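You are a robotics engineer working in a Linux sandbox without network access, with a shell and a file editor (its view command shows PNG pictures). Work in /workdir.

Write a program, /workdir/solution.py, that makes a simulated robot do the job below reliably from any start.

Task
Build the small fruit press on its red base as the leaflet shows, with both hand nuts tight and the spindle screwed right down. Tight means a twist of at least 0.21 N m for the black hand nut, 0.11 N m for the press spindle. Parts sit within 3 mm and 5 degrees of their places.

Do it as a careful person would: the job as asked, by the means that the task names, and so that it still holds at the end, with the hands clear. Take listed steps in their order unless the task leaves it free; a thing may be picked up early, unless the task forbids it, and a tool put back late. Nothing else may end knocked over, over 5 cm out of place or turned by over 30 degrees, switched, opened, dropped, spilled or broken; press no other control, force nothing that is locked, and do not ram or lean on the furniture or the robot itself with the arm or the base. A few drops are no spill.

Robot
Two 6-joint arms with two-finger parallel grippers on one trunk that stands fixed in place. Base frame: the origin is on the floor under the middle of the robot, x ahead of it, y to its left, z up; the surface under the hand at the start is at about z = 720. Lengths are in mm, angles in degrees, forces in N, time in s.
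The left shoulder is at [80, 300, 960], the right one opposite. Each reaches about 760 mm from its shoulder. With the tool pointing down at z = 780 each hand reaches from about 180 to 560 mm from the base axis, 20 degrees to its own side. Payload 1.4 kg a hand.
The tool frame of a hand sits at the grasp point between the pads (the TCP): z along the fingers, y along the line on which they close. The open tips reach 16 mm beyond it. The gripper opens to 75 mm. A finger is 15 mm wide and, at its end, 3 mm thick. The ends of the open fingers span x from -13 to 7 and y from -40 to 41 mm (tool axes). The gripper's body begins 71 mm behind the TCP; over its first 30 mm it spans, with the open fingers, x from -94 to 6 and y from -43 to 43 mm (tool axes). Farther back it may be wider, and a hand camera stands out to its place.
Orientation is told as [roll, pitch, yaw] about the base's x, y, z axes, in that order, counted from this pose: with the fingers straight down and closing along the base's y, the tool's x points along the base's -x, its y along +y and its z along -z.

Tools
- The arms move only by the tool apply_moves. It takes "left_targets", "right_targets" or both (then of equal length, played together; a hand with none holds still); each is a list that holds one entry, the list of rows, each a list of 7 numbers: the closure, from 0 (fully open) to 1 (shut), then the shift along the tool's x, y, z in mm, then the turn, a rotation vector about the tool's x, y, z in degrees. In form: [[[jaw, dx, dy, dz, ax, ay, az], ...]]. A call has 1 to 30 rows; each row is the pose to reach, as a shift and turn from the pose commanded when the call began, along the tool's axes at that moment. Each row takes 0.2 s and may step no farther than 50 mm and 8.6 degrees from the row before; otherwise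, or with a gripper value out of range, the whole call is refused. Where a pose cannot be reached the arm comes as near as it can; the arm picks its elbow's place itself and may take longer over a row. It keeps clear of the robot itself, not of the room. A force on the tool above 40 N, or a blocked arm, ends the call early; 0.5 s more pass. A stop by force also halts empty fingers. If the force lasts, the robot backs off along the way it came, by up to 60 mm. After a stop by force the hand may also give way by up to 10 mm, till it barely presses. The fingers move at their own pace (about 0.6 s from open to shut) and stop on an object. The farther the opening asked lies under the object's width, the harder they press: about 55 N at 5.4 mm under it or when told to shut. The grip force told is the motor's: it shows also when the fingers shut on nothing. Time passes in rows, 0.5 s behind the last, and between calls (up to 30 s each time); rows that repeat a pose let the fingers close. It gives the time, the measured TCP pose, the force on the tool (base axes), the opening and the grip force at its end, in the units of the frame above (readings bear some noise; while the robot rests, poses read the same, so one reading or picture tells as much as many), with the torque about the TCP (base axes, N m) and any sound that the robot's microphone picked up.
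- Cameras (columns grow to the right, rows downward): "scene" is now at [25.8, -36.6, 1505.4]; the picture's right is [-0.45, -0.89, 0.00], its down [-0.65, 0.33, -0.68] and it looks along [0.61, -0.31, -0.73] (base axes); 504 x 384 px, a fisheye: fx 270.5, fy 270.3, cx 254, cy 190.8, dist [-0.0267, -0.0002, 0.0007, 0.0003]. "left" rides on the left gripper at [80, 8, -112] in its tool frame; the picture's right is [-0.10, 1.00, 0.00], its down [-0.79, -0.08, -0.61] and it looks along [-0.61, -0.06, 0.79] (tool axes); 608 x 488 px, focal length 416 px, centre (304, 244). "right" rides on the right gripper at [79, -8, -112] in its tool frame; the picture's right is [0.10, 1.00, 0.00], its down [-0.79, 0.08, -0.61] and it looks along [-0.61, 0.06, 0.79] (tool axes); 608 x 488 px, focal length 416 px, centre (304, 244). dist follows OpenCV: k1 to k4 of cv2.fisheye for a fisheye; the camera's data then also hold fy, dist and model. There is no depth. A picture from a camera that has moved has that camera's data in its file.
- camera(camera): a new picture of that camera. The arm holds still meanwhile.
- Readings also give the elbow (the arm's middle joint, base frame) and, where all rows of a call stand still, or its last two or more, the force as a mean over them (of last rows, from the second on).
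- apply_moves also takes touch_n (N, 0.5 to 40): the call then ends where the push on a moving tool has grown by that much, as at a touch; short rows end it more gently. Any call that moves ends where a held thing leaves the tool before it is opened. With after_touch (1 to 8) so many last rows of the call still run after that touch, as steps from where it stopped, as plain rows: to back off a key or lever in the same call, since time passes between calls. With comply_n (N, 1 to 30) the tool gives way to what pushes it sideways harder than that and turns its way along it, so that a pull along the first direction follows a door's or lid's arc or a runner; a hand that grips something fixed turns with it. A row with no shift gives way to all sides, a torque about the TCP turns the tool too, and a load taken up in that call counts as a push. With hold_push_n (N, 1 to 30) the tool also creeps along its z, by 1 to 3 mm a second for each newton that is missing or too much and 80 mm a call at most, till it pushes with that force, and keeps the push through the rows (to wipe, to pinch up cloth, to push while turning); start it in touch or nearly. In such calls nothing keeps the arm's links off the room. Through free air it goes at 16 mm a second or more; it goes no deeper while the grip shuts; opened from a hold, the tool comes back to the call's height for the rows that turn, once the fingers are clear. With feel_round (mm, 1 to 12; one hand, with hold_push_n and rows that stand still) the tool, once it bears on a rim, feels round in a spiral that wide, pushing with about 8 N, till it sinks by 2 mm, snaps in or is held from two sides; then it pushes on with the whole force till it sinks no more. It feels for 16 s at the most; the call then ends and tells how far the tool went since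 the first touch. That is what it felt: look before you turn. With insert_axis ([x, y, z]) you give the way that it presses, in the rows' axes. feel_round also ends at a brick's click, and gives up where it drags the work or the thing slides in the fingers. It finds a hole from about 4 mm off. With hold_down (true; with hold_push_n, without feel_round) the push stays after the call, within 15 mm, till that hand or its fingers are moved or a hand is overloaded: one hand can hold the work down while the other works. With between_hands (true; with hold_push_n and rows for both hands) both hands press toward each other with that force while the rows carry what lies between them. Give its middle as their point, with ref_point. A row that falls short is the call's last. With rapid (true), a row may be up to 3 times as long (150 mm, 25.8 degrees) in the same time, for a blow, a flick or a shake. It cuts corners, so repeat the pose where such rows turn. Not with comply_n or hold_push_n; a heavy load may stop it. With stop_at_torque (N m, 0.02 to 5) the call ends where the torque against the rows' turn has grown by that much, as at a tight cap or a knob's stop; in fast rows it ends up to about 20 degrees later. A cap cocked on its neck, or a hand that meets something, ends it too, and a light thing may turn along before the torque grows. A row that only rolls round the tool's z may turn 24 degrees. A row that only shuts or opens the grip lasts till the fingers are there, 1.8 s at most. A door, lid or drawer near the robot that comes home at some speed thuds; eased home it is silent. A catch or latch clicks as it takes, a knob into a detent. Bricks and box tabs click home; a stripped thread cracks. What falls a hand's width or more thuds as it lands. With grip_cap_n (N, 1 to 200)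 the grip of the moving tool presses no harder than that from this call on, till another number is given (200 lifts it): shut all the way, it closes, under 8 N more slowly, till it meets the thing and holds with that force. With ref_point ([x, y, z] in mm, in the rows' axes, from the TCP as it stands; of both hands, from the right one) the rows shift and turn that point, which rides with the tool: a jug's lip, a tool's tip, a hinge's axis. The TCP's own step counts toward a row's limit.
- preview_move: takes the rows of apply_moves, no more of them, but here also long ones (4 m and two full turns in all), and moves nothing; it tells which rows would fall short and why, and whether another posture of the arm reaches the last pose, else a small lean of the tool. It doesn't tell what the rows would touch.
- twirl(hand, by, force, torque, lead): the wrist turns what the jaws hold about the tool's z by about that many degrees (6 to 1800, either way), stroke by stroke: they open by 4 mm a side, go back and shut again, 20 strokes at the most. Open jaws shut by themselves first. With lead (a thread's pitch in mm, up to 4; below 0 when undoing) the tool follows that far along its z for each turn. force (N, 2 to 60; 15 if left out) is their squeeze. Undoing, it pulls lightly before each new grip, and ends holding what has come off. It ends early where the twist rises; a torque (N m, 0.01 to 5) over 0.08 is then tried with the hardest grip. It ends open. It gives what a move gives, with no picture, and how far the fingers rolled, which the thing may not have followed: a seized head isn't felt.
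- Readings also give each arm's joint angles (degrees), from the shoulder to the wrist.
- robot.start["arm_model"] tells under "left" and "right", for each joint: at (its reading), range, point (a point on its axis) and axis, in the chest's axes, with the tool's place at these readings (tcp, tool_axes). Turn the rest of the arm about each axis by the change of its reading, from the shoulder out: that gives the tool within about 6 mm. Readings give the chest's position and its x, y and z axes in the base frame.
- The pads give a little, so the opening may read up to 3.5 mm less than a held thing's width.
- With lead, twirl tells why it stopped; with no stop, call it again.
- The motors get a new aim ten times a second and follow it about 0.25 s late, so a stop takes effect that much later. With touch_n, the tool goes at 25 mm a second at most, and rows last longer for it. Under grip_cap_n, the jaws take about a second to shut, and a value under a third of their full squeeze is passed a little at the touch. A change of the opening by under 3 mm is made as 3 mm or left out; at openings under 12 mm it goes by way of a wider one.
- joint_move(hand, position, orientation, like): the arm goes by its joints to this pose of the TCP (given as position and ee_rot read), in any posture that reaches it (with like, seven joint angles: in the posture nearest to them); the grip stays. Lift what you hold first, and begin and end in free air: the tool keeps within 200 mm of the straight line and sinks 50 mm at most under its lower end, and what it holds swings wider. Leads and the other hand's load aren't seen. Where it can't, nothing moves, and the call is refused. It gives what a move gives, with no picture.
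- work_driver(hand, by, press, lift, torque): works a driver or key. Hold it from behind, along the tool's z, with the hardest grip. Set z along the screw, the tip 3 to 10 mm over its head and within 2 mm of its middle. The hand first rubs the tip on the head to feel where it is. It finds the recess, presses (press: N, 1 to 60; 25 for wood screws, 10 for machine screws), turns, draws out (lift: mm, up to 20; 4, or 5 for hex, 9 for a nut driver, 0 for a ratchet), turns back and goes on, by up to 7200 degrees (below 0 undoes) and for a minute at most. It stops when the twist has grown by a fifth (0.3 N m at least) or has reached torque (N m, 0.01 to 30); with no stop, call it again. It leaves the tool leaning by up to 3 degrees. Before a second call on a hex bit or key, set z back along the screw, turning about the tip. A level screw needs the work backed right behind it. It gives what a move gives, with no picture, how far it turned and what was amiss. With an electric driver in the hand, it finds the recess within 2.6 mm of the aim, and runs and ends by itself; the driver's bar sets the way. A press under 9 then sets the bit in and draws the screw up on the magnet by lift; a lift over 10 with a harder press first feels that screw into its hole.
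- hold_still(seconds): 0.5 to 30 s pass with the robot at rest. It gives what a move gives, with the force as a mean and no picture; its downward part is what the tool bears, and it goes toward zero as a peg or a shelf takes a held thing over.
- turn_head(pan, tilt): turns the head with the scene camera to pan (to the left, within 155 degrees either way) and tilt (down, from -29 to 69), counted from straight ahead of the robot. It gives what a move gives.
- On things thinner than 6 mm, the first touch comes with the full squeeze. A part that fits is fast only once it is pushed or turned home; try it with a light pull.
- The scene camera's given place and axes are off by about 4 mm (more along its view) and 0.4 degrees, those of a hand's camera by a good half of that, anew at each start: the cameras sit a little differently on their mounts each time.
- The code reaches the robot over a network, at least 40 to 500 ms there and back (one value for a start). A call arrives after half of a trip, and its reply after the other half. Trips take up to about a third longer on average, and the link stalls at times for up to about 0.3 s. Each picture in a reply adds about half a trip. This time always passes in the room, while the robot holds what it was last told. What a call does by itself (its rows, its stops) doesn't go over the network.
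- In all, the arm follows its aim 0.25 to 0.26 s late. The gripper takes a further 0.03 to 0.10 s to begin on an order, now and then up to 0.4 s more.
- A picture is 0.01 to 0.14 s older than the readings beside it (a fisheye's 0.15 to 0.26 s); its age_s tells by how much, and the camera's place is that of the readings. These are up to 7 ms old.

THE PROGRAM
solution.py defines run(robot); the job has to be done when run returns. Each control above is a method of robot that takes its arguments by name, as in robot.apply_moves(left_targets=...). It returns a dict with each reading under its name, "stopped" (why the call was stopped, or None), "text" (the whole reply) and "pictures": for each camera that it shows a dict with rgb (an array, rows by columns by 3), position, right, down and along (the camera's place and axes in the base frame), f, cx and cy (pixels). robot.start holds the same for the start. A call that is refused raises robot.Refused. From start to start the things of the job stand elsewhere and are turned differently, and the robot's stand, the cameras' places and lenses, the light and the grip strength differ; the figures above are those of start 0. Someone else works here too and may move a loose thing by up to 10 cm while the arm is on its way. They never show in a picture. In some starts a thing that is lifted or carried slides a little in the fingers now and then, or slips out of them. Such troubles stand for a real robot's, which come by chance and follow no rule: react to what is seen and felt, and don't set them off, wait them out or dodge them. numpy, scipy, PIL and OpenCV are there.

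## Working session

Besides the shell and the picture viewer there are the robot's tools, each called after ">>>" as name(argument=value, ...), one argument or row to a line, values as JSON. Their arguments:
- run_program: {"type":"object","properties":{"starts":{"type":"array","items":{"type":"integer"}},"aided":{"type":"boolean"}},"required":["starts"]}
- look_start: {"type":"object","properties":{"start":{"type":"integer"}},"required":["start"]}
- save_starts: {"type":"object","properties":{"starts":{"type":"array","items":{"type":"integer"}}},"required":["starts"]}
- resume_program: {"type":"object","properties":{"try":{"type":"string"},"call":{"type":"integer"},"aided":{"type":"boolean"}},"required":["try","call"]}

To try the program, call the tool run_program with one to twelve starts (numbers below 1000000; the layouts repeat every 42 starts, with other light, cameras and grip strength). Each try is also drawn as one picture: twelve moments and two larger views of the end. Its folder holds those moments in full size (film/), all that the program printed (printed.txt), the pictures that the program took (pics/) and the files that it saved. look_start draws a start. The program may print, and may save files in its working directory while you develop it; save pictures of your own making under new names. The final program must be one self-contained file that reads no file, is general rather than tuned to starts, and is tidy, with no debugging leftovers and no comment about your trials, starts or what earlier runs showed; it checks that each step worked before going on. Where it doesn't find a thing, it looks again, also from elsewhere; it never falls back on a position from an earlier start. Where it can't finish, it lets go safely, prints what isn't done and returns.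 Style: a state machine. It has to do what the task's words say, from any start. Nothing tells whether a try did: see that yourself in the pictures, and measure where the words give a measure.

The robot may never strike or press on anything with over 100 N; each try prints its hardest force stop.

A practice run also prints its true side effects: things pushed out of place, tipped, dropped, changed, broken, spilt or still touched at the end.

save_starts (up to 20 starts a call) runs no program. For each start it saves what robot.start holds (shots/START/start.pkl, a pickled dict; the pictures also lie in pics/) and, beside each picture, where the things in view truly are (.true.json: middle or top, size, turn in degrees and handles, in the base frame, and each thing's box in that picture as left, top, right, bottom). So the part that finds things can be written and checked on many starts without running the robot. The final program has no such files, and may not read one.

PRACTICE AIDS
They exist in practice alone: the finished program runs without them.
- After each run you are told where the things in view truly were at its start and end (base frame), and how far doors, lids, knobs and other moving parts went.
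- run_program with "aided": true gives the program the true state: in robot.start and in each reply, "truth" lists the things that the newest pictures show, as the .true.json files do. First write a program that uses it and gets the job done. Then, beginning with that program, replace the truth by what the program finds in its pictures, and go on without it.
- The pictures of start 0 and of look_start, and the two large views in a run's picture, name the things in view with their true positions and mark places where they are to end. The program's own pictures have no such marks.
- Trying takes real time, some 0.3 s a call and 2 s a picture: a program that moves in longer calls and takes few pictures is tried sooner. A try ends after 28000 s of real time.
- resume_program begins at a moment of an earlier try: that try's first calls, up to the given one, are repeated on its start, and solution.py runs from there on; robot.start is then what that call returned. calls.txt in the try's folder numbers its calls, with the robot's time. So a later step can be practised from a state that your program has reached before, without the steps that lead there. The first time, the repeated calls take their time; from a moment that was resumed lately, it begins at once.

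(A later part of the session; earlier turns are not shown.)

```bash
cd /workdir && sed -n 420,900p solution.py
```

```text
    def within(self, pixels, border=3):
        return ((pixels > border) & (pixels < (self.width - 1 - border, self.height - 1 - border))).all(-1)

    def colours(self, pixels):
        pixels = np.asarray(pixels, np.float32)
        grid = pixels.reshape(len(pixels), -1, 2)
        found = cv2.remap(self.rgb, grid, None, cv2.INTER_LINEAR, borderMode=cv2.BORDER_REPLICATE)
        return found.reshape(pixels.shape[:-1] + (3,))

    def edges(self, c, s, tint=ANY):
        """How much each pixel looks like an edge of this tint whose normal is (c, s)."""
        if "slopes" not in self.maps:
            level = cv2.GaussianBlur(self.rgb.mean(2), (0, 0), 2)[..., None] + self.floor
            self.maps["slopes"] = [cv2.Sobel(self.rgb, cv2.CV_32F, 1 - i, i) / 8 / level for i in (0, 1)]
        gx, gy = self.maps["slopes"]
        across, along = gx * c + gy * s, gy * c - gx * s
        if tint.any():
            across, along = across @ tint.astype(np.float32), np.abs(along @ tint.astype(np.float32))
        else:
            across, along = np.linalg.norm(across, axis=2), np.linalg.norm(along, axis=2)
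        clean = np.maximum(across - 1.5 * along, 0)
        return clean / (clean + 2 * EDGE_STRENGTH)

    def edge_map(self, tint, sector):
        key = (tuple(tint), sector if tint.any() else sector % (BINS // 2))
        if key not in self.maps:
            normal = compass(sector * 360.0 / BINS)[:2].astype(np.float32)
            self.maps[key] = cv2.GaussianBlur(self.edges(*normal, tint), (0, 0), 1.0)
        return self.maps[key]


class Trace:
    """The visible edge samples of a shape in a view.

    The shape's frame and those of the screens, (shape, frame, margin), are in the camera's frame.
    """

    def __init__(self, view, shape, frame, screens=(), border=3):
        self.view = view
        eye = inv(frame)[:3, 3]
        points, sides = shape.seen_from(eye)
        placed = carry(frame, points)
        pixels = view.project(placed)
        along = view.project(carry(frame, points + 0.5 * shape.tangents)) - pixels
        scale = 0.5 * view.focal[0] / np.linalg.norm(placed, axis=1)
        keep = (placed[:, 2] > 20) & view.within(pixels, border) & (np.linalg.norm(along, axis=1) > 0.2 * scale)
        keep[keep] = shape.cover(points[keep], eye) == 0
        for screen, where, margin in screens:
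            back = inv(where)
            keep[keep] = screen.cover(carry(back, placed[keep]), back[:3, 3], margin) == 0
        normals = unit(along)[:, ::-1] * (1, -1)
        own = view.project(carry(frame, points + 0.5 * sides)) - pixels
        normals *= np.where((own * normals).sum(1) < 0, -1, 1)[:, None]
        self.points, self.pixels, self.normals = points[keep], pixels[keep], normals[keep]
        self.tints = shape.tints[keep]

    def offsets(self, frame):
        """How far each sample moves along its normal when the shape goes to this frame."""
        return ((self.view.project(carry(frame, self.points)) - self.pixels) * self.normals).sum(1)

    def scan(self, reach):
        """Finds the edges that cross each sample's normal."""
        steps = np.arange(-np.ceil(reach) - 1.0, np.ceil(reach) + 1.01, 0.5)
        if not len(self.points):
            self.places = self.strengths = np.zeros((0, 1))
            return
        line = self.pixels[:, None] + steps[:, None] * self.normals[:, None]
        beside = (self.normals[:, ::-1] * (1, -1))[:, None]
        profile = sum(self.view.colours(line + k * beside) for k in (-1.5, -0.5, 0.5, 1.5)) / 4
        slope = profile[:, 2:] - profile[:, :-2]
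        slope[:, 1:-1] = (slope[:, :-2] + 2 * slope[:, 1:-1] + slope[:, 2:]) / 4
        signed = self.tints.any(1)[:, None]
        slope = np.where(signed, (slope * self.tints[:, None]).sum(2), np.linalg.norm(slope, axis=2))
        before, here, after = slope[:, :-2], slope[:, 1:-1], slope[:, 2:]
        peak = (here > before) & (here >= after) & (here > 0)
        self.places = steps[2:-2] + 0.25 * (before - after) / np.minimum(before - 2 * here + after, -1e-6) * peak
        self.strengths = peak * here / (profile[:, 2:-2].mean(2) + self.view.floor)

    def match(self, offsets, spread):
        """The likeliest edge for each sample, and the weight it deserves."""
        merit = self.strengths / (self.strengths + 4 * EDGE_STRENGTH)
        best = (merit * np.exp(-0.5 * ((self.places - offsets[:, None]) / spread) ** 2)).argmax(1)
        rows = np.arange(len(best))
        places, strengths = self.places[rows, best], self.strengths[rows, best]
        weights = np.clip(strengths / EDGE_STRENGTH - 0.4, 0, 1)
        return places, weights * np.maximum(1 - ((places - offsets) / (2.5 * spread)) ** 2, 0) ** 2

    def votes(self, reach):
        """The mean edge response for every shift of the samples by up to reach pixels."""
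        total = np.zeros((2 * reach + 1, 2 * reach + 1), np.float32)
        sectors = np.round(np.arctan2(self.normals[:, 1], self.normals[:, 0]) * BINS / (2 * np.pi)).astype(int)
        for (u, v), tint, sector in zip(np.round(self.pixels).astype(int), self.tints, sectors % BINS):
            left, top = max(u - reach, 0), max(v - reach, 0)
            part = self.view.edge_map(tint, sector)[top:max(v + reach + 1, 0), left:max(u + reach + 1, 0)]
            left, top = left - u + reach, top - v + reach
            total[top:top + part.shape[0], left:left + part.shape[1]] += part
        return total / max(len(self.pixels), 1)


class Fit:
    """Adjusts parameters, under a Gaussian prior about zero, till shapes lie on a view's edges.

    scene(parameters) gives the shapes' frames in the camera's frame; the shapes hide each other.
    """

    def __init__(self, view, shapes, scene, sigma, screens=(), start=None):
        self.view, self.shapes, self.scene, self.screens = view, shapes, scene, list(screens)
        self.sigma = np.asarray(sigma, float)
        self.x = np.zeros(len(self.sigma)) if start is None else np.array(start, float)
        self.covariance = np.diag(self.sigma ** 2)
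        self.found = self.expected = np.zeros(len(shapes))

    def traces(self, border=3):
        frames = self.scene(self.x)
        bodies = [(shape, frame, -0.25) for shape, frame in zip(self.shapes, frames)]
        return [Trace(self.view, shape, frame, bodies[:i] + bodies[i + 1:] + self.screens, border)
                for i, (shape, frame, _) in enumerate(bodies)]

    def slopes(self, measure):
        here = measure(self.x)
        return here, np.array([(measure(self.x + 0.01 * e) - here) / 0.01 for e in np.eye(len(self.x))]).T

    def step(self, slopes, misses, weights):
        normal = slopes.T @ (slopes * weights[:, None]) + np.diag(self.sigma ** -2)
        self.covariance = np.linalg.inv(normal)
        self.x = self.x + self.covariance @ (slopes.T @ (weights * misses) - self.x / self.sigma ** 2)

    def search(self, reach, starts=None, which=0):
        """Slides one shape over the picture from each start and moves it to the best place."""
        best = (-1.0, self.x, None, None)
        for start in [self.x] if starts is None else starts:
            self.x = np.array(start, float)
            trace = self.traces()[which]
            if len(trace.points) >= 8:
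                votes = trace.votes(reach)
                v, u = np.unravel_index(votes.argmax(), votes.shape)
                if votes[v, u] > best[0]:
                    best = (float(votes[v, u]), self.x, trace, np.array([u, v]) - reach)
        score, self.x, trace, shift = best
        if trace is not None:
            goal = (trace.pixels + shift).ravel()
            for _ in range(3):
                here, slopes = self.slopes(
                    lambda x: self.view.project(carry(self.scene(x)[which], trace.points)).ravel())
                self.step(slopes, goal - here, np.full(len(goal), 10.0 / len(goal)))
        return score

    def refine(self, spreads=(3.0, 1.5, 0.8, 0.6)):
        for spread in spreads:
            traces = self.traces()
            for trace in traces:
                trace.scan(2.5 * spread + 1)

            def measure(x):
                return np.concatenate([t.offsets(frame) for t, frame in zip(traces, self.scene(x))])

            for _ in range(4):
                pairs = [t.match(t.offsets(frame), spread) for t, frame in zip(traces, self.scene(self.x))]
                places, weights = (np.concatenate(column) for column in zip(*pairs))
                here, slopes = self.slopes(measure)
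                self.step(slopes, places - here, weights / (2 * spread) ** 2)
        self.found = np.array([(weights > 0.3).sum() for _, weights in pairs])
        self.expected = np.array([len(weights) for _, weights in pairs])
        return self

    @property
    def share(self):
        """For each shape, the part of its visible samples that lie on edges."""
        return self.found / np.maximum(self.expected, 1)


# ---------------------------------------------------------------- arm kinematics and calibration

LEVER = np.array([1, 1, 1, 200, 200, 200.0])


class Chain:
    """An arm's kinematics as its motors tell them. Works on stacks of joint vectors."""

    def __init__(self, start, side):
        model = start["arm_model"][side]
        chest = pose(start["chest position"], Rotation.from_matrix(np.transpose(start["chest axes"])).as_matrix())
        real = np.linalg.norm(model["axis"], axis=1) > 0.5
        self.rest = np.array(model["at"])[real]
        self.low, self.high = (np.array(model["range"])[real] + (1, -1)).T
        self.points = carry(chest, np.array(model["point"])[real])
        self.axes = unit(np.array(model["axis"])[real] @ chest[:3, :3].T)
        self.tool = chest @ pose(model["tcp"], Rotation.from_matrix(np.transpose(model["tool_axes"])).as_matrix())
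        upper, lower = unit(np.diff(self.points[1:4], axis=0))
        self.straight = self.rest[2] - np.degrees(np.arccos(upper @ lower))

    def links(self, joints):
        """The tool's frames, and the joints' axes and points."""
        angles = np.radians(np.atleast_2d(joints) - self.rest)[..., None, None]
        frame = np.tile(np.eye(4), (len(angles), 1, 1))
        axes, points = [], []
        for i, (axis, point) in enumerate(zip(self.axes, self.points)):
            axes.append(frame[:, :3, :3] @ axis)
            points.append(frame[:, :3, :3] @ point + frame[:, :3, 3])
            spin = np.zeros((4, 4))
            spin[:3, :3] = np.cross(np.eye(3), axis)
            spin[:3, 3] = np.cross(point, axis)
            frame = frame @ (np.eye(4) + np.sin(angles[:, i]) * spin + (1 - np.cos(angles[:, i])) * (spin @ spin))
        return frame @ self.tool, np.stack(axes, 1), np.stack(points, 1)

    def forward(self, joints):
        frames = self.links(joints)[0]
        return frames if np.ndim(joints) > 1 else frames[0]

    def solve(self, frames, seed):
        """The joints nearest to the seed for each frame, and by how much they miss it."""
        goals = np.reshape(frames, (-1, 4, 4))
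        joints = np.array(np.broadcast_to(seed, (len(goals), 6)), float)
        miss = np.full(len(goals), np.inf)
        for _ in range(30):
            busy = np.flatnonzero(miss > 0.01)
            if not len(busy):
                break
            tool, axes, points = self.links(joints[busy])
            turn = Rotation.from_matrix(goals[busy, :3, :3] @ tool[:, :3, :3].transpose(0, 2, 1)).as_rotvec()
            error = np.hstack([goals[busy, :3, 3] - tool[:, :3, 3], turn]) * LEVER
            miss[busy] = np.linalg.norm(error, axis=1)
            rates = np.concatenate([np.cross(axes, tool[:, None, :3, 3] - points), axes], 2) * LEVER
            step = np.linalg.solve(rates @ rates.transpose(0, 2, 1) + 25 * np.eye(6), rates @ error[..., None])
            step = np.degrees(step[..., 0])
            step /= np.maximum(np.abs(step).max(1, keepdims=True) / 25, 1)
            joints[busy] = np.clip(joints[busy] + step, self.low, self.high)
        return (joints, miss) if np.ndim(frames) > 2 else (joints[0], miss[0])

    def slack(self, joints):
        """How many degrees the tightest joint has left; at the elbow, 1.5 mm left to stretch count as one."""
        stretch = 0.013 * np.maximum(joints[..., 2] - self.straight, 0) ** 2
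        return np.minimum(np.minimum(joints - self.low, self.high - joints).min(-1), stretch) - 3

    def weight(self, joints):
        """The rough torque of the arm's own weight on each joint."""
        tool, axes, points = self.links(joints)
        hand = tool[:, :3, 3] + tool[:, :3, :3] @ (-40, 0, -100)
        masses = [(1.4, (points[:, 1] + points[:, 2]) / 2), (1.0, (points[:, 2] + points[:, 3]) / 2),
                  (0.45, points[:, 4]), (0.4, points[:, 5]), (0.75, hand)]
        torque = np.zeros((len(tool), 6))
        for link, (mass, place) in enumerate(masses, 2):
            levers = np.cross(place[:, None] - points[:, :link], -Z)
            torque[:, :link] += 0.00981 * mass * (axes[:, :link] * levers).sum(2)
        return torque


class Calibration:
    """Where the hand and its camera truly are, learnt from pictures of the press's base.

    Parameters: joint offsets, joint scale errors, sag under weight, the arm's footing, the hand's seat.
    """

    SIGMA = np.r_[1.5, 1.5, 1.5, 3, 3, 3, [0.3] * 6, 0.01, 0.08, 0.2, 0.3, 0.2, 0.01, 8, 8, 5, 0.8, 0.8, 0.5,
                  1, 1, 1, 0.2, 0.2, 0.2]
    SCATTER = np.array([0.4, 0.4, 0.4, 0.07, 0.07, 0.07])

    def __init__(self, chain, mount):
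        self.chain, self.mount = chain, mount
        self.x = np.zeros(len(self.SIGMA))
        self.covariance = np.diag(self.SIGMA ** 2)
        self.sightings = []

    def bends(self, joints, x):
        sag = self.chain.weight(joints) - (0, 8.5, 5.6, 0.5, 0, 0)
        return x[:6] + x[6:12] * np.radians(joints - self.chain.rest) + x[12:18] * sag

    def footing(self, x):
        return pose(self.chain.points[0]) @ twist(x[18:24]) @ pose(-self.chain.points[0])

    def true(self, joints, x=None):
        """The tool's true frames for joints as they are read."""
        x = self.x if x is None else x
        frames = self.footing(x) @ self.chain.forward(joints + self.bends(np.atleast_2d(joints), x)) @ twist(x[24:])
        return frames if np.ndim(joints) > 1 else frames[0]

    def joints(self, frames, seed):
        """The joints to be read when the tool truly is at these frames, and the misses."""
        goals = inv(self.footing(self.x)) @ np.reshape(frames, (-1, 4, 4)) @ inv(twist(self.x[24:]))
        bent, miss = self.chain.solve(goals, seed)
        joints = bent - self.bends(bent - self.bends(bent, self.x), self.x)
        return (joints, miss) if np.ndim(frames) > 2 else (joints[0], miss[0])

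    def misses(self, joints, cameras, x):
        off = np.linalg.inv(cameras) @ self.true(joints, x) @ self.mount
        return np.hstack([off[:, :3, 3], Rotation.from_matrix(off[:, :3, :3]).as_rotvec(degrees=True)])

    def doubt(self, joints):
        """For each joint vector, the standard deviations of the camera's pose, as a twist in its own frame."""
        joints = np.atleast_2d(joints)
        cameras = self.true(joints) @ self.mount
        slopes = np.stack([self.misses(joints, cameras, x) for x in self.x + 0.01 * np.eye(len(self.x))], 2) / 0.01
        return np.sqrt((slopes @ self.covariance * slopes).sum(2) + self.SCATTER ** 2)

    def learn(self, joints, camera, covariance):
        """Adds a measured camera pose and fits the parameters anew."""
        weight = np.linalg.cholesky(np.linalg.inv(covariance + np.diag(self.SCATTER ** 2))).T
        self.sightings.append((joints, camera, weight))
        joints, cameras, weights = (np.array(column) for column in zip(*self.sightings))

        def weighed(x):
            return (weights @ self.misses(joints, cameras, x)[..., None])[..., 0]

        for turn in range(3):
            here = weighed(self.x)
            trust = np.repeat(1 / np.sqrt(1 + (turn > 0) * (here ** 2).sum(1) / 16), 6)
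            slopes = np.array([weighed(x) - here for x in self.x + 0.01 * np.eye(len(self.x))]) / 0.01
            slopes = slopes.reshape(len(self.x), -1) * trust
            self.covariance = np.linalg.inv(slopes @ slopes.T + np.diag(self.SIGMA ** -2))
            self.x = self.x - self.covariance @ (slopes @ (trust * here.ravel()) + self.x / self.SIGMA ** 2)


class Friction:
    """How far each joint's command must lead the joint: a droop, and a drag in the way it moves."""

    def __init__(self):
        self.state = np.c_[np.zeros(6), (0.28, 0.3, 0.15, 0.2, 0.3, 0.2)]
        self.covariance = np.tile(np.diag([0.3, 0.1]) ** 2, (6, 1, 1))

    def bounded(self, lead):
        droop, drag = self.state.T
        return np.clip(lead, droop - drag, droop + drag)

    def lead(self, lead, step):
        """The lead that a step of the joints calls for, given the lead before it."""
        droop, drag = self.state.T
        return lead + (droop + drag * np.sign(step) - lead) * np.minimum(np.abs(step) / 0.12, 1)

    def learn(self, lead, step):
        """Takes in the lead seen after a move through free air that ended with this step."""
        self.covariance += np.diag([0.07, 0.015]) ** 2
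        for joint in np.flatnonzero(np.abs(step) > 0.15):
            slope = np.array([1, np.sign(step[joint])])
            spread = self.covariance[joint] @ slope
            gain = spread / (slope @ spread + 0.13 ** 2)
            self.state[joint] += gain * np.clip(lead[joint] - slope @ self.state[joint], -1.2, 1.2)
            self.covariance[joint] -= np.outer(gain, spread)
        self.state[:, 1] = np.clip(self.state[:, 1], 0.05, 0.8)


# ---------------------------------------------------------------- the room as far as it is known, and the arms

CLUTTER = 140.0
CAMERA_BALL = (84, 0, -118, 20)
GEAR_PLAY = 0.1
STIFFNESS = np.array([1.4, 1.4, 1.4, 0.175, 0.175, 0.175])


class Trouble(Exception):
    """A step did not go as it should."""


class Stopped(Trouble):
    """A move ended early."""


class Thing:
    def __init__(self, name, shape, frame, built=False):
        self.name, self.shape, self.frame, self.built = name, shape, frame, built

    @property
    def fallen(self):
        return lean_of(self.frame) > 5


class Room:
    """The things found so far. Whatever lies beyond the kit's area counts as occupied, and so does
    the area itself, up to the height of the clutter, till it has been surveyed."""

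    def __init__(self):
        body = Shape()
        body.box(np.eye(4), 194, 400, TABLE, 860)
        body.box(np.eye(4), 128, 400, 860, 930)
        for y in (300, -300):
            body.drum(65, y, 65, 930, 1000)
        self.stand, self.things, self.base = body, [Thing("robot", body, np.eye(4), True)], None
        self.far = self.right = self.left = 0.0
        self.clutter = CLUTTER
        self.flat_places = []

    def set_base(self, frame):
        self.base = Thing("base", make_base(), frame, True)
        self.things.insert(0, self.base)
        self.far, self.right, self.left = frame[0, 3] + 245, frame[1, 3] - 420, frame[1, 3] + 420

    def named(self, name):
        return [thing for thing in self.things if thing.name == name]

    def loose(self, name):
        return [thing for thing in self.named(name) if not thing.built]

    @property
    def berth(self):
        """How much farther a gripper's body keeps off once the hoop is on, which shifts at a touch."""
        return 10.0 * any(hoop.built for hoop in self.named("hoop"))

    def add(self, thing):
        """Takes in a thing that was found, and widens the kit's area so that it lies within."""
        self.things.append(thing)
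        x, y, _ = thing.frame[:3, 3]
        self.far, self.right, self.left = max(self.far, x + 60), min(self.right, y - 70), max(self.left, y + 70)

    def clearance(self, points, ignore=(), others=()):
        flat = points.reshape(-1, 3)
        x, y, z = flat.T
        least = np.maximum(np.minimum(self.far - x, np.minimum(self.left - y, y - self.right)), z - TABLE - 240)
        least = np.minimum(np.maximum(least, 260 - x), z - TABLE - self.clutter)
        for thing in (*self.things, *others):
            if thing not in ignore:
                least = np.minimum(least, thing.shape.distance(carry(inv(thing.frame), flat), 90.0))
        return least.reshape(points.shape[:-1])


def heading(yaw, tilt):
    """The tool's orientation: leaning forward by tilt, with forward turned left by yaw."""
    return rot(Z * yaw) @ rot(-Y * tilt) @ DOWNWARD


def between(a, b, shares):
    """Frames on the straight way from a to b."""
    turn = rotvec(inv(a) @ b)
    return np.array([pose(a[:3, 3] + s * (b[:3, 3] - a[:3, 3]), a[:3, :3] @ rot(s * turn)) for s in shares])


def eased(count):
    """Shares of a way that takes count rows at full pace, with a gentle start and end."""
    pace = np.r_[0.5, np.ones(count - 1), 0.4, 0.1] if count > 1 else np.ones(1)
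    return np.cumsum(pace) / pace.sum()


def strides(frames, shift, turn):
    """How many rows of this shift or turn it takes from each frame to the next."""
    steps = np.array([untwist(inv(a) @ b) for a, b in zip(frames, frames[1:])])
    return np.maximum(np.linalg.norm(steps[:, :3], axis=1) / shift, np.linalg.norm(steps[:, 3:], axis=1) / turn)


def hand_balls(opening, berth=0.0):
    """Balls (x, y, z, radius) that stand for the hand in collision checks, in the tool's frame."""
    balls = []
    for finger in finger_sections(opening):
        for near, far, count in zip(finger, finger[1:], (5, 3, 2)):
            for share in np.arange(count) / count:
                ring = near + share * (far - near)
                steps = np.linspace(0, 1, 3 if count == 5 else 6)[:, None]
                for a, b in ((0, 3), (1, 2)):
                    balls += [(*point, 0.08 * max(-point[2] - 5, 0)) for point in ring[a] + steps * (ring[b] - ring[a])]
    balls += [(x, y, -78, 16 + berth) for x in np.linspace(-80, -6, 5) for y in np.linspace(-33, 33, 5)]
    balls += [(-44, 0, -115, 40), (-44, 0, -150, 40), (0, 0, -130, 18), (30, 0, -130, 18), (58, 0, -125, 18), CAMERA_BALL]
    return np.array(balls)


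class Arm:
    """One arm. Its joints are the motors' readings; its frames are true ones."""

    def __init__(self, robot, side, room):
        self.robot, self.side, self.room = robot, side, room
        self.chain = Chain(robot.start, side)
        self.outward = np.sign(self.chain.points[0, 1])
        self.joints, self.slop = self.chain.rest, 0.0
        self.note(robot.start)
        self.told_mount = inv(self.chain.forward(self.joints)) @ View(robot.start["pictures"][side]).told
        self.calibration = Calibration(self.chain, self.told_mount)
        self.friction = Friction()
        self.wanted = self.command = self.joints
        self.bias = np.eye(4)
        self.closure, self.snags = 0.0, []
        self.partner = self.load = self.grip = self.origin = self.in_hand = self.as_taken = None

    def note(self, reply):
        rotation = Rotation.from_euler("xyz", reply[self.side + "_ee_rot"], degrees=True).as_matrix() @ DOWNWARD
        self.locate(pose(reply[self.side + "_position"], rotation), np.delete(reply[self.side + "_joint angles"], 2))
        self.opening = reply[self.side + "_opening"]
        self.force = np.array(reply[self.side + "_wrist_force"])
        self.moment = np.array(reply[self.side + "_moment"])

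    def locate(self, read, seed):
        """Takes in a read pose. The first joint's link trails its motor within the gear's play."""
        joints = self.chain.solve(read, seed)[0]
        self.slop = np.clip(joints[0] - self.joints[0], -GEAR_PLAY, GEAR_PLAY)
        joints[0] -= self.slop
```

```bash
cd /workdir && sed -n 900,1400p solution.py
```

```text
        joints[0] -= self.slop
        self.joints = joints

    def frame_at(self, joints):
        return self.bias @ self.calibration.true(joints)

    @property
    def tool(self):
        return self.frame_at(self.joints)

    @property
    def eye(self):
        return self.tool @ self.calibration.mount

    def look(self):
        view = View(self.robot.camera(camera=self.side)["pictures"][self.side])
        self.locate(view.told @ inv(self.told_mount), self.joints)
        return view

    def bearing(self, point):
        """The direction from the shoulder to a point."""
        way = point - self.chain.points[0]
        return np.degrees(np.arctan2(way[..., 1], way[..., 0]))

    def reach(self, frames):
        """The joints for each frame, and the degrees they have to spare (negative if out of reach)."""
        joints, miss = self.calibration.joints(frames, self.chain.rest)
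        bent = joints + self.calibration.bends(np.atleast_2d(joints), self.calibration.x).reshape(joints.shape)
        return joints, np.where(miss < 0.2, np.minimum(self.chain.slack(joints), self.chain.slack(bent) + 3), -99.0)

    def body(self, joints, opening):
        """The hand and the forearm as a thing that the other arm has to keep clear of."""
        tools, _, pivots = self.chain.links(joints)
        shape, pivots = make_hand(opening), carry(inv(tools[0]), pivots[0, 2:])
        for a, b in zip(pivots, pivots[1:]):
            shape.capsule(a, b, 50)
        return Thing("arm", shape, self.calibration.true(joints))

    @property
    def others(self):
        return [self.partner.body(self.partner.joints, self.partner.opening)]

    def clearance(self, joints, opening=None, ignore=(), laden=True, others=(), berth=0.0):
        """For each joint vector, how far the hand, the forearm and the load stay from the room's things.

        The gripper's body counts as thicker by berth.
        """
        joints = np.atleast_2d(joints)
        balls = hand_balls(self.opening if opening is None else opening, berth)
        if self.load and laden:
            skin = carry(self.in_hand, self.load.shape.points)
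            balls = np.vstack([balls, np.c_[skin, np.abs(self.load.shape.radii)]])
        tools, pivots = self.calibration.true(joints), self.chain.links(joints)[2]
        points = balls[:, :3] @ tools[:, :3, :3].transpose(0, 2, 1) + tools[:, None, :3, 3]
        forearm = pivots[:, 3:4] + np.linspace(0, 0.6, 4)[:, None] * (pivots[:, 2:3] - pivots[:, 3:4])
        points = np.concatenate([points, forearm, pivots[:, 4:]], 1)
        radii = np.r_[balls[:, 3], [45.0] * 6]
        return (self.room.clearance(points, (self.load, *ignore), others) - radii).min(1)

    def column(self, frame, lowest=0.0):
        """Of the frames straight over this one, the lowest that is high enough and well clear, else the best in reach."""
        rises = np.arange(6, lowest + 150, 10.0)
        frames = np.array([shifted(frame, rise * Z) for rise in rises])
        joints, slack = self.reach(frames)
        count = max(np.cumprod(slack > np.clip(slack[0] - 3, -2, 2)).sum(), 1)
        room, rises = np.minimum(self.clearance(joints[:count]), 25), rises[:count]
        return frames[np.where((room == 25) & (rises >= lowest), 1000 - rises, room + 0.08 * rises).argmax()]

    def send(self, commands, **options):
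        """Runs one row for each joint command, or more where the step is long. Raises Stopped if the arm is."""
        commands = np.vstack([self.command, np.clip(commands, self.chain.low, self.chain.high)])
        counts = strides(self.chain.forward(commands), 45, 8).astype(int) + 1
        commands = np.vstack([np.linspace(a, b, count + 1)[1:] for a, b, count in zip(commands, commands[1:], counts)])
        for first in range(0, len(commands), 20):
            chunk = commands[first:first + 20]
            back = inv(self.chain.forward(self.command))
            rows = [[self.closure, *untwist(back @ frame).tolist()] for frame in self.chain.forward(chunk)]
            reply = self.robot.apply_moves(**{self.side + "_targets": [rows]}, **options)
            self.note(reply)
            self.command = chunk[-1]
            if reply["stopped"] or "out of reach" in reply["text"]:
                self.wanted, self.command = self.joints, self.joints + np.eye(6)[0] * self.slop
                raise Stopped(f"the {self.side} arm was stopped: {reply['stopped'] or 'out of reach'}")
            if self.load and self.opening < 5:
                raise Stopped(f"the {self.side} hand has lost the {self.load.name}")

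    def follow(self, path, free=True, **options):
        """Leads the joints along a path: in free air from where they are, else from where they should be."""
        last = self.joints if free else self.wanted
        lead, commands, run = self.friction.bounded(self.command - last), [], np.zeros(6)
        for joints in path:
            lead = self.friction.lead(lead, joints - last)
            run = np.where(run * (joints - last) < 0, 0, run) + joints - last
            commands.append(joints + lead)
            last = joints
        self.wanted = last
        self.send(commands, **options)
        if free:
            self.friction.learn(self.command - self.joints, run)

    def bear(self, frames, point, forces):
        """Goes through the frames with the joints strained so that a point of the tool pushes with these forces."""
        path = self.path_through(frames)
        tools, axes, pivots = self.chain.links(path + self.calibration.bends(path, self.calibration.x))
        levers = (tools[:, :3, :3] @ point + tools[:, :3, 3])[:, None] - pivots
        torques = (np.cross(axes, levers) * np.reshape(forces, (-1, 1, 3))).sum(2) / 1000
        self.follow(path + torques / STIFFNESS, False)

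    def path_through(self, frames):
        path, miss = self.calibration.joints(inv(self.bias) @ np.asarray(frames), self.joints)
        if miss.max() > 10:
            raise Trouble(f"the {self.side} arm can't reach there")
        return path

    def go(self, goal, pace=22.0, free=True):
        """Goes straight to the goal, by at most pace mm a row."""
        start = self.tool if free else self.frame_at(self.wanted)
        count = int(strides([start, goal], pace, 6)[0]) + 1
        self.follow(self.path_through(between(start, goal, eased(count))), free)

    def settle(self, goal, within=0.6, pace=22.0, tries=4):
        """Goes to the goal through free air and corrects what is left over."""
        for _ in range(tries):
            self.go(goal, pace)
            if np.abs((self.tool - goal)[:3, 3] * (1, 1, 0.6)).max() < within:
                break

    def route(self, goal):
        """A joint path to the goal by two corners, which are moved about till it keeps clear of the room."""
        start, others = self.joints, self.others
        ends = self.clearance([start, goal], others=others)

        def rated(detour):
            corners = [start, *np.clip(detour + (start, goal), self.chain.low + 4, self.chain.high - 4), goal]
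            path = np.vstack([np.linspace(a, b, int(np.abs((b - a) * (1, 1, 1, .5, .5, .4)).max() / 1.5) + 2)
                              for a, b in zip(corners, corners[1:])])
            places = self.chain.forward(path)[:, :3, 3]
            gone = np.r_[0, np.cumsum(np.linalg.norm(np.diff(places, axis=0), axis=1))]
            wanted = np.minimum(25, np.minimum(ends[0] + 0.15 * gone, ends[1] + 0.15 * (gone[-1] - gone)) - 2)
            return (self.clearance(path, others=others) - np.minimum(wanted, 0.75 * wanted)).min(), detour, path

        lifts = [np.array([0, -1.0, 0, 0.5, 0, 0]) * k for k in (0, 7, 14, 24)] + [np.array([0, -22, 12, 8, 0, 0.0])]
        detours = sorted(map(np.array, itertools.product(lifts, lifts)), key=lambda pair: np.abs(pair).sum())
        best, dice = rated(detours[0]), np.random.default_rng(0)
        for turn in range(1, 150):
            if best[0] >= 0:
                break
            nudge = dice.normal(0, dice.choice((3, 10)), (2, 6)) * (dice.random((2, 1)) < 0.7)
            best = max(best, rated(detours[turn] if turn < len(detours) else best[1] + nudge), key=lambda way: way[0])
        if best[0] < -8:
            raise Trouble(f"no clear way for the {self.side} arm")
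        return best[2]

    def travel(self, goal):
        """Goes to the goal frame by a clear way."""
        joints, slack = self.reach(goal)
        if slack < -4:
            raise Trouble(f"the {self.side} arm can't reach there")
        path = self.route(joints)
        gone = np.r_[0, np.cumsum(strides(self.chain.forward(path), 32 if self.load else 38, 7) + 1e-9)]
        marks = eased(int(gone[-1]) + 1) * gone[-1]
        self.bias = np.eye(4)
        self.follow(np.array([np.interp(marks, gone, column) for column in path.T]).T)

    def back_from(self, frame, distance, room=-50.0):
        """The frame drawn back along the fingers; less far, or more steeply, where reach or room call for it."""
        shares, lifts = np.array(list(itertools.product((1, 0.8, 0.6, 0.45), (0, 0.5, 1.5, 4)))).T
        ways = shares[:, None] * unit(lifts[:, None] * Z - frame[:3, 2])
        frames = np.array([shifted(frame, distance * way) for way in ways])
        joints, slack = self.reach(frames)
        *camera, radius = CAMERA_BALL
        gaps = np.min([self.room.stand.distance(carry(frame, camera) + part * distance * ways) for part in (0.3, 0.6, 1)], 0)
        merits = np.minimum(slack, 0) + np.minimum(self.clearance(joints), room) + np.minimum(gaps - radius - 3, 0)
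        merits += 8 * shares - 2 * np.sqrt(lifts)
        return frames[merits.argmax()]

    def back_off(self, distance=45.0):
        self.go(self.back_from(self.tool, distance), 10)

    def relax(self):
        self.follow([self.joints] * 2, False)

    def set_opening(self, opening, **options):
        """Moves the fingers, with the arm at ease where it is."""
        self.closure = float(np.clip(1 - opening / 75.0, 0, 1))
        self.follow([self.joints] * 3, **options)

    def viewpoint(self, point, yaw, tilt, distance):
        """The tool's frame from which the camera sees the point, beside the fingers, at this distance."""
        spot = self.calibration.mount[:3, 3] + distance * unit(np.array([-0.38, 0, 1]))
        rotation = heading(self.bearing(point) + yaw, tilt)
        return pose(point - rotation @ spot, rotation)

    def lookout(self, point, yaw, tilt, distance):
        """Of the viewpoints that are well in reach and clear, the nearest to the one asked."""
        choices = np.array(list(itertools.product(range(-60, 61, 15), range(0, 45, 5), distance + np.array([-60, -20, 20]))))
        frames = np.array([self.viewpoint(point, *choice) for choice in choices])
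        joints, slack = self.reach(frames)
        merit = 3 * np.minimum(slack, 8) + np.minimum(self.clearance(joints, others=self.others), 35)
        return frames[(merit - np.abs(choices - (yaw, tilt, distance)) @ (0.1, 0.2, 0.04)).argmax()]

    def screens(self, ignore=()):
        """Everything that may hide something from the hand's camera."""
        back, hand = inv(self.eye), inv(self.calibration.mount)
        found = [(make_gripper(self.opening), hand, 1.5)]
        if self.partner.load:
            found.append((make_hand(self.partner.opening), back @ self.partner.tool, 1.5))
        return found + [(thing.shape, hand @ self.in_hand if thing is self.load else back @ thing.frame, 1.5)
                        for thing in self.room.things if thing not in ignore]

    def park(self):
        if self.outward * self.tool[1, 3] < 450 or self.tool[2, 3] < TABLE + 280:
            self.travel(pose((240, self.outward * 480, TABLE + 310), heading(self.outward * 45, 10)))

    def withdraw(self):
        """Parks by a way over whatever may stand about unseen."""
        rise = TABLE + CLUTTER + 30 - self.tool[2, 3]
        if rise > 0 and self.reach(self.column(self.tool, rise))[1] > -2:
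            self.go(self.column(self.tool, rise), 15)
        self.park()

    def find_mount(self, view):
        """Finds where the camera sits on the hand, from the fingers' outline."""
        mount = self.told_mount
        fit = Fit(view, [make_fingers(self.opening)], lambda x: [inv(mount @ twist(x))], [2, 2, 3, 0.2, 0.2, 0.2])
        fit.search(20)
        fit.refine((4, 2, 1, 0.6))
        if fit.share[0] > 0.8:
            self.calibration.mount = mount @ twist(fit.x)
        return fit.share[0] > 0.8

    def sight_base(self, view):
        """Measures the camera's pose from the base in the view, and from the crossbar once that is on.

        An empty hand that sees enough of it learns from that for good.
        """
        marks = [self.room.base] + [thing for thing in self.room.named("crossbar") if thing.built]
        eye, doubt = self.eye, self.calibration.doubt(self.joints)[0]
        fit = Fit(view, [mark.shape for mark in marks], lambda x: [inv(eye @ twist(x)) @ mark.frame for mark in marks],
                  3 * doubt, self.screens(marks))
        if doubt[3:].max() > 0.4:
            fit.search(70, [(0, 0, 0, 0, 0, roll) for roll in doubt[5] * np.linspace(-2, 2, 5)])
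            fit.refine((5, 3))
        fit.refine()
        if fit.found.sum() < max(20, 0.65 * fit.expected.sum()):
            return False
        if not self.load and fit.found[0] >= 60:
            self.calibration.learn(self.joints, eye @ twist(fit.x), 4 * fit.covariance)
        self.bias = eye @ twist(fit.x) @ inv(self.calibration.true(self.joints) @ self.calibration.mount)
        return True

    def calibrate(self, count):
        """Looks at the base from the places of which the calibration knows least, till it has so many sightings."""
        centre = self.room.base.frame[:3, 3] + 60 * Z
        frames = np.array([self.viewpoint(centre, yaw, tilt, distance) for yaw in range(-80, 81, 20)
                           for tilt in (5, 15, 25, 35, 45) for distance in (230, 270, 320, 380, 430)])
        joints, slack = self.reach(frames)
        merit = np.where((slack > 8) & (self.clearance(joints) > 35), 0.0, -np.inf)
        choice = (merit - np.abs(joints - self.chain.rest).sum(1) + 3 * self.clearance(joints)).argmax()
        for _ in range(count + 6):
            if len(self.calibration.sightings) >= count:
                return
            if self.calibration.sightings:
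                choice = (merit + np.linalg.norm(self.calibration.doubt(joints) / Calibration.SCATTER, axis=1)).argmax()
            merit[choice] = -np.inf
            self.travel(frames[choice])
            view = self.look()
            if self.calibration.mount is not self.told_mount or self.find_mount(view):
                self.sight_base(view)
            choice = (merit - np.abs(joints - self.joints).sum(1)).argmax()
        raise Trouble(f"the {self.side} hand's camera did not find the base")


# ---------------------------------------------------------------- ways to hold the parts

HALVES = (0, 180)
ROUND = tuple(range(0, 360, 12))
APPROACH_PLAY = 12.0
FINGERTIP = np.array([1.0, 0, 15.5])


class Grip:
    """The fingertips go depth beyond a point of the part and close along the part's y, turned by yaw.

    They let go by opening spare more than the width. Steep tilts and long levers are worth avoiding.
    """

    def __init__(self, point, depth, yaw, width, spare, tilt, roll=0):
        rotation = rot(roll * X) @ heading(yaw, tilt)
        self.frame = pose(np.asarray(point, float) - rotation @ (FINGERTIP - depth * Z), rotation)
        self.tilt, self.width, self.spare = tilt, width, spare
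        self.cost = 0.06 * tilt + 0.12 * abs(point[0]) + 0.04 * point[2] + 0.25 * max(tilt + point[2] / 2 - 68, tilt - 38, 0)


class Kind:
    """A sort of part: its shape, the turns that leave it the same, and its grips.

    It is lifted straight by lift where it is taken, and lowered straight by drop to its seat.
    If it misses the seat's opening by more than play, it comes to rest rim above the seat.
    In the fingers it may sag sideways by about sag degrees. In pictures its size may seem off by the share blur.
    Pinches are grips from any side, by which one hand takes it only to pass it to the other.
    """

    def __init__(self, shape, turns, holds, pinches, lift, drop, rim, play, sag=0.3, blur=0.005):
        self.shape, self.turns, self.lift, self.drop, self.rim, self.play = shape, turns, lift, drop, rim, play
        self.sag, self.blur, self.pinches = sag, blur, []
        self.grips = [Grip(*hold, tilt) for hold in holds for tilt in range(0, 55, 5)]
        for (point, depth, yaw, width, roll), tilt in itertools.product(pinches, range(0, 360, 15)):
            grip, balls = Grip(point, depth, yaw, width, 8, tilt, roll), hand_balls(width + 4)
            grip.cost = 0.05 * np.linalg.norm(point - shape.middle) - 0.3 * depth
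            if (shape.distance(carry(grip.frame, balls[:, :3])) > balls[:, 3] - 3).all():
                self.pinches.append(grip)


STAVE_HOLDS = [((0, 0, 92), 8, 0, 31, 4), ((0, 0, 72), 9, 0, 31, 4), ((0, 0, 86), 9, 90, 12, 6), ((0, 0, 72), 9, 90, 12, 6)]
STAVE_PINCHES = [((0, 0, z), depth, yaw, width, 0) for z in range(15, 80, 15)
                 for depth, yaw, width in ((2, 0, 31), (7, 0, 31), (7, 90, 12))]
BAR_HOLDS = [((x, 0, 9), 4, 0, 34, 10) for x in range(-24, 25, 12)]
BAR_PINCHES = [((x, 0, 9), 4, 0, width, roll) for x in (-85, -50, 50, 85) for width, roll in ((34, 0), (18, 90), (18, -90))]
SPINDLE_PINCHES = [((0, 0, z), 4, yaw, 12, 0) for z in (15, 28, 40) for yaw in range(0, 180, 15)]
KINDS = {
    "stave": Kind(make_stave(), HALVES, STAVE_HOLDS, STAVE_PINCHES, 70, 100, 22.3, (1.4, 0.3)),
    "hoop": Kind(make_hoop(), ROUND, [((0, 68.6, 5), 0, yaw, 16, 6) for yaw in HALVES],
                 [((0, 68.6, z), 0, yaw, 16, 0) for z in (5, 17.5) for yaw in HALVES], 30, 40, 17, (2, 2), 3),
    "plunger": Kind(make_plunger(), ROUND, [((0, 0, 116), 8, 0, 28, 10)],
                    [((0, 0, z), 8, 0, 28, 0) for z in (45, 65, 85)], 30, 115, 23, (2, 2)),
    "cap": Kind(make_cap(), ROUND, [((0, 0, 7), 3, 0, 30, 10)],
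                [((0, 0, 7), depth, 0, 30, 0) for depth in (0, 3)], 25, 25, 9.7, (1, 1)),
    "crossbar": Kind(make_bar(), HALVES, BAR_HOLDS, BAR_PINCHES, 30, 40, 25.6, (0.9, 0.9)),
    "nut": Kind(make_nut(), ROUND, [((0, 0, 13), 6, 0, 32, 10)],
                [((0, 0, 13), depth, 0, 32, 0) for depth in (0, 3)], 25, 25, 8.3, (1, 1), blur=0.025),
    "spindle": Kind(make_spindle(), HALVES, [((0, 0, HANDLE), 8, 0, 28, 10)],
                    SPINDLE_PINCHES, 40, 40, 22.7, (0.5, 0.5), blur=0.015),
}
# Grips by which the parts that have play in their seats are pushed to the middle.
NUDGES = {"hoop": [Grip((0, 68.65, 14), 0, yaw, 15.7, 6, tilt) for yaw in HALVES for tilt in range(0, 45, 5)],
          "plunger": KINDS["plunger"].grips, "cap": KINDS["cap"].grips}


def rate_holds(arm, frames, grips, rise, ignore, extra=0.0):
    """How well the arm can hold the part at each frame with each grip, there and raised by rise.

    To take it, the fingers open by extra more and must shut on nothing else.
    Postures like those in which the arm has lately failed count less.
    """
    merits = np.full((len(frames), len(grips)), -np.inf)
    tools = np.array([[frame @ grip.frame for grip in grips] for frame in frames])
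    facing = wrap(np.degrees(np.arctan2(-tools[..., 0, 1], tools[..., 1, 1])) - arm.bearing(tools[..., :3, 3]))
    rows, columns = np.nonzero((np.abs(facing) < 112) & (tools[..., 2, 2] < -0.3))
    if not len(rows):
        return merits
    joints, slack = arm.reach(tools[rows, columns])
    slack = np.minimum(slack, arm.reach(pose(rise * Z) @ tools[rows, columns])[1])
    widths, spares, costs = np.array([(grip.width, grip.spare, grip.cost) for grip in grips])[columns].T
    for snag in arm.snags:
        costs += 15 * np.exp(-((joints - snag) ** 2).sum(1) / 600)
    for width, spare in set(zip(widths[slack > 1], spares[slack > 1])):
        some = (slack > 1) & (widths == width)
        openings = (width + spare + extra, width - 6) if extra else (width + spare,)
        room = np.min([arm.clearance(joints[some], gap, ignore, laden=False, berth=arm.room.berth) for gap in openings], 0)
        merits[rows[some], columns[some]] = (0.7 * np.minimum(room, 8) + 3 * np.minimum(room - 2, 0) - costs[some]
                                             + 0.3 * np.minimum(slack[some], 18) + 0.4 * np.minimum(slack[some] - 9, 0)
                                             - 0.015 * np.abs(facing[rows[some], columns[some]]))
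    return merits


def spun(frame, turns):
    return [frame @ upright(0, 0, 0, turn) for turn in turns]


class Plan:
    """Which arm takes a thing by which grip, how the thing is turned for that, and where it brings it.

    That is its seat, if the plan is final; else a place on the way, or None for the other hand.
    """

    def __init__(self, merit, arm, thing, grip=None, turn=0, seat=None, final=False):
        self.merit, self.arm, self.thing, self.grip = merit, arm, thing, grip
        self.turn, self.seat, self.final = turn, seat, final


def rate_picks(arm, thing):
    kind = KINDS[thing.name]
    return rate_holds(arm, spun(thing.frame, kind.turns), kind.grips, kind.lift, [thing], APPROACH_PLAY)


def rate_places(arm, thing, seats, ignore=()):
    kind = KINDS[thing.name]
    return seats, rate_holds(arm, seats, kind.grips, kind.drop, [thing, *ignore])


def rate_turns(arm, thing, seat, sweep):
    """Rates the thing's turns on a thread by how well the arm can turn it on by this sweep from each."""
    point, count = seat[:3, 3], sweep // 10
    seats, merits = rate_places(arm, thing, spun(upright(*point, arm.bearing(point)), range(80, -81, -10)))
    return seats[:-count], np.array([merits[first:first + count + 1].min(0) for first in range(len(seats) - count)])


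def best_plan(arm, thing, picks, seats, places):
    kind = KINDS[thing.name]
    total = picks.max(0) + places.max(0)
    grip = total.argmax()
    turn, seat = kind.turns[picks[:, grip].argmax()], seats[places[:, grip].argmax()]
    return Plan(total[grip], arm, thing, kind.grips[grip], turn, seat, True)


def best_of(plans):
    return max(plans, key=lambda plan: plan.merit)


def plan_move(arms, thing, rate):
    """The best way for one of the arms to bring the thing to one of the places that rate(arm) tells."""
    return best_of(best_plan(arm, thing, rate_picks(arm, thing), *rate(arm)) for arm in arms)


def plan_shift(arms, thing, rate):
    """The best way to stand the thing on a free place from which it is easier to bring to its seat."""
    room, kind, plans = arms[0].room, KINDS[thing.name], [Plan(-np.inf, arms[0], thing)]
    rated, picks, origin = {arm: rate(arm) for arm in arms}, [rate_picks(arm, thing) for arm in arms], thing.frame
    for place in room.flat_places:
        if room.clearance(carry(place, kind.shape.points + 14 * Z)).min() > 8:
            plan = best_of(best_plan(arm, thing, pick, *rate_places(arm, thing, spun(place, range(0, 360, 30))))
                           for arm, pick in zip(arms, picks))
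            thing.frame = place
            plan.merit, plan.final = min(plan.merit, plan_move(arms, thing, rated.get).merit) - 5, False
            thing.frame = origin
            plans.append(plan)
    return best_of(plans)


def plan_strokes(arms, thing, seat):
    """The best way for one of the arms to go on turning a thing that is on its thread, and the sweep of its strokes."""
    steepness = np.array([[-0.1 * grip.tilt for grip in KINDS[thing.name].grips]])
    choices = [(best_plan(arm, thing, steepness, *rate_turns(arm, thing, seat, sweep)), sweep)
               for arm in arms for sweep in (60, 90, 120, 140)]
    return max(choices, key=lambda choice: choice[0].merit + 0.1 * choice[1])


def plan_nudge(arms, thing, way):
    """The best grip on a round thing in its seat whose fingers close along this way."""
    plans, grips = [], NUDGES[thing.name]
    frames = spun(thing.frame, ROUND)
    askew = 1 - np.abs(np.array(frames)[:, :3, 1] @ unit(way))
    ignore = [thing] + arms[0].room.named({"hoop": "stave", "cap": "plunger"}.get(thing.name))
    for arm in arms:
        merits = rate_holds(arm, frames, grips, 25, ignore, APPROACH_PLAY) - 55 * askew[:, None]
        turn, grip = np.unravel_index(merits.argmax(), merits.shape)
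        plans.append(Plan(merits.max(), arm, thing, grips[grip], ROUND[turn]))
    return best_of(plans)


def hand_gaps(kind, held, width):
    """How far a second hand, at each turn and grip, stays from the hand in which the part lies as held tells."""
    first, turns = make_hand(width), np.array(spun(held, kind.turns))
    first.solids += make_gripper(width + 8).solids
    gaps = []
    for grip in kind.grips:
        wide = hand_balls(grip.width + grip.spare + APPROACH_PLAY)
        balls = np.vstack([hand_balls(grip.width), wide, wide - (0, 0, 50, 0)])
        points = np.array([carry(turn @ grip.frame, balls[:, :3]) for turn in turns])
        gaps.append((first.distance(points.reshape(-1, 3), 70.0).reshape(len(turns), -1) - balls[:, 3]).min(1))
    return np.transpose(gaps)


def points_inward(arm, tools):
    return tools[..., :3, 2] @ unit(X - arm.outward * Y - Z) > 0.3


def meeting_poses(arm, dice):
    """Joint vectors that bring the hand, turned in all sorts of ways, between the arms and well over the press."""
    tools = np.tile(np.eye(4), (3000, 1, 1))
    tools[:, :3, :3] = Rotation.from_quat(dice.normal(size=(len(tools), 4))).as_matrix()
    tools[:, :3, 3] = (380, 0, TABLE + 290) + dice.uniform(-1, 1, (len(tools), 3)) * (70, 90, 40)
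    joints, slack = arm.reach(tools[points_inward(arm, tools)])
    return joints[(slack > 12) & (arm.clearance(joints, laden=False) > 35)]


def plan_meeting(giver, poses, thing, held, width, seats, places):
    """Where the giver shows a thing that lies in its hand as held tells, and the other arm's plan from there."""
    taker, kind = giver.partner, KINDS[thing.name]
    gaps = hand_gaps(kind, held, width)
    worth = places.max(0) + 0.6 * np.minimum(gaps, 10) + 5 * np.minimum(gaps - 2, 0)
    turns, grips = np.unravel_index(np.argsort(-worth, axis=None)[:16], worth.shape)
    offers = np.array([held @ upright(0, 0, 0, kind.turns[t]) @ kind.grips[g].frame for t, g in zip(turns, grips)])
    tools = giver.calibration.true(poses)[:, None] @ offers
    rows, columns = np.nonzero(points_inward(taker, tools))
    plan, shown = Plan(-np.inf, taker, thing), None
    if len(rows):
        joints, slack = taker.reach(tools[rows, columns])
        slack = np.minimum(slack, taker.reach(tools[rows, columns] @ pose(-70 * Z))[1])
        merits = worth[turns, grips][columns] + 0.4 * np.minimum(slack, 15) + 3 * np.minimum(slack - 4, 0)
        merits -= 2 * (tools[rows, columns, 2, 2] + (giver.calibration.true(poses)[rows, 2, 2]))
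        for best in np.argsort(-merits)[:12]:
            turn, grip = turns[columns[best]], grips[columns[best]]
            body = giver.body(poses[rows[best]], width)
            if (taker.clearance(joints[best], kind.grips[grip].width + 8, [thing], others=[body])[0] > 0
                    and giver.room.clearance(carry(body.frame @ held, kind.shape.points), [thing]).min() > 25):
                seat = seats[places[:, grip].argmax()]
                plan = Plan(merits[best] - 12, taker, thing, kind.grips[grip], kind.turns[turn], seat, True)
                shown = body.frame
                break
```

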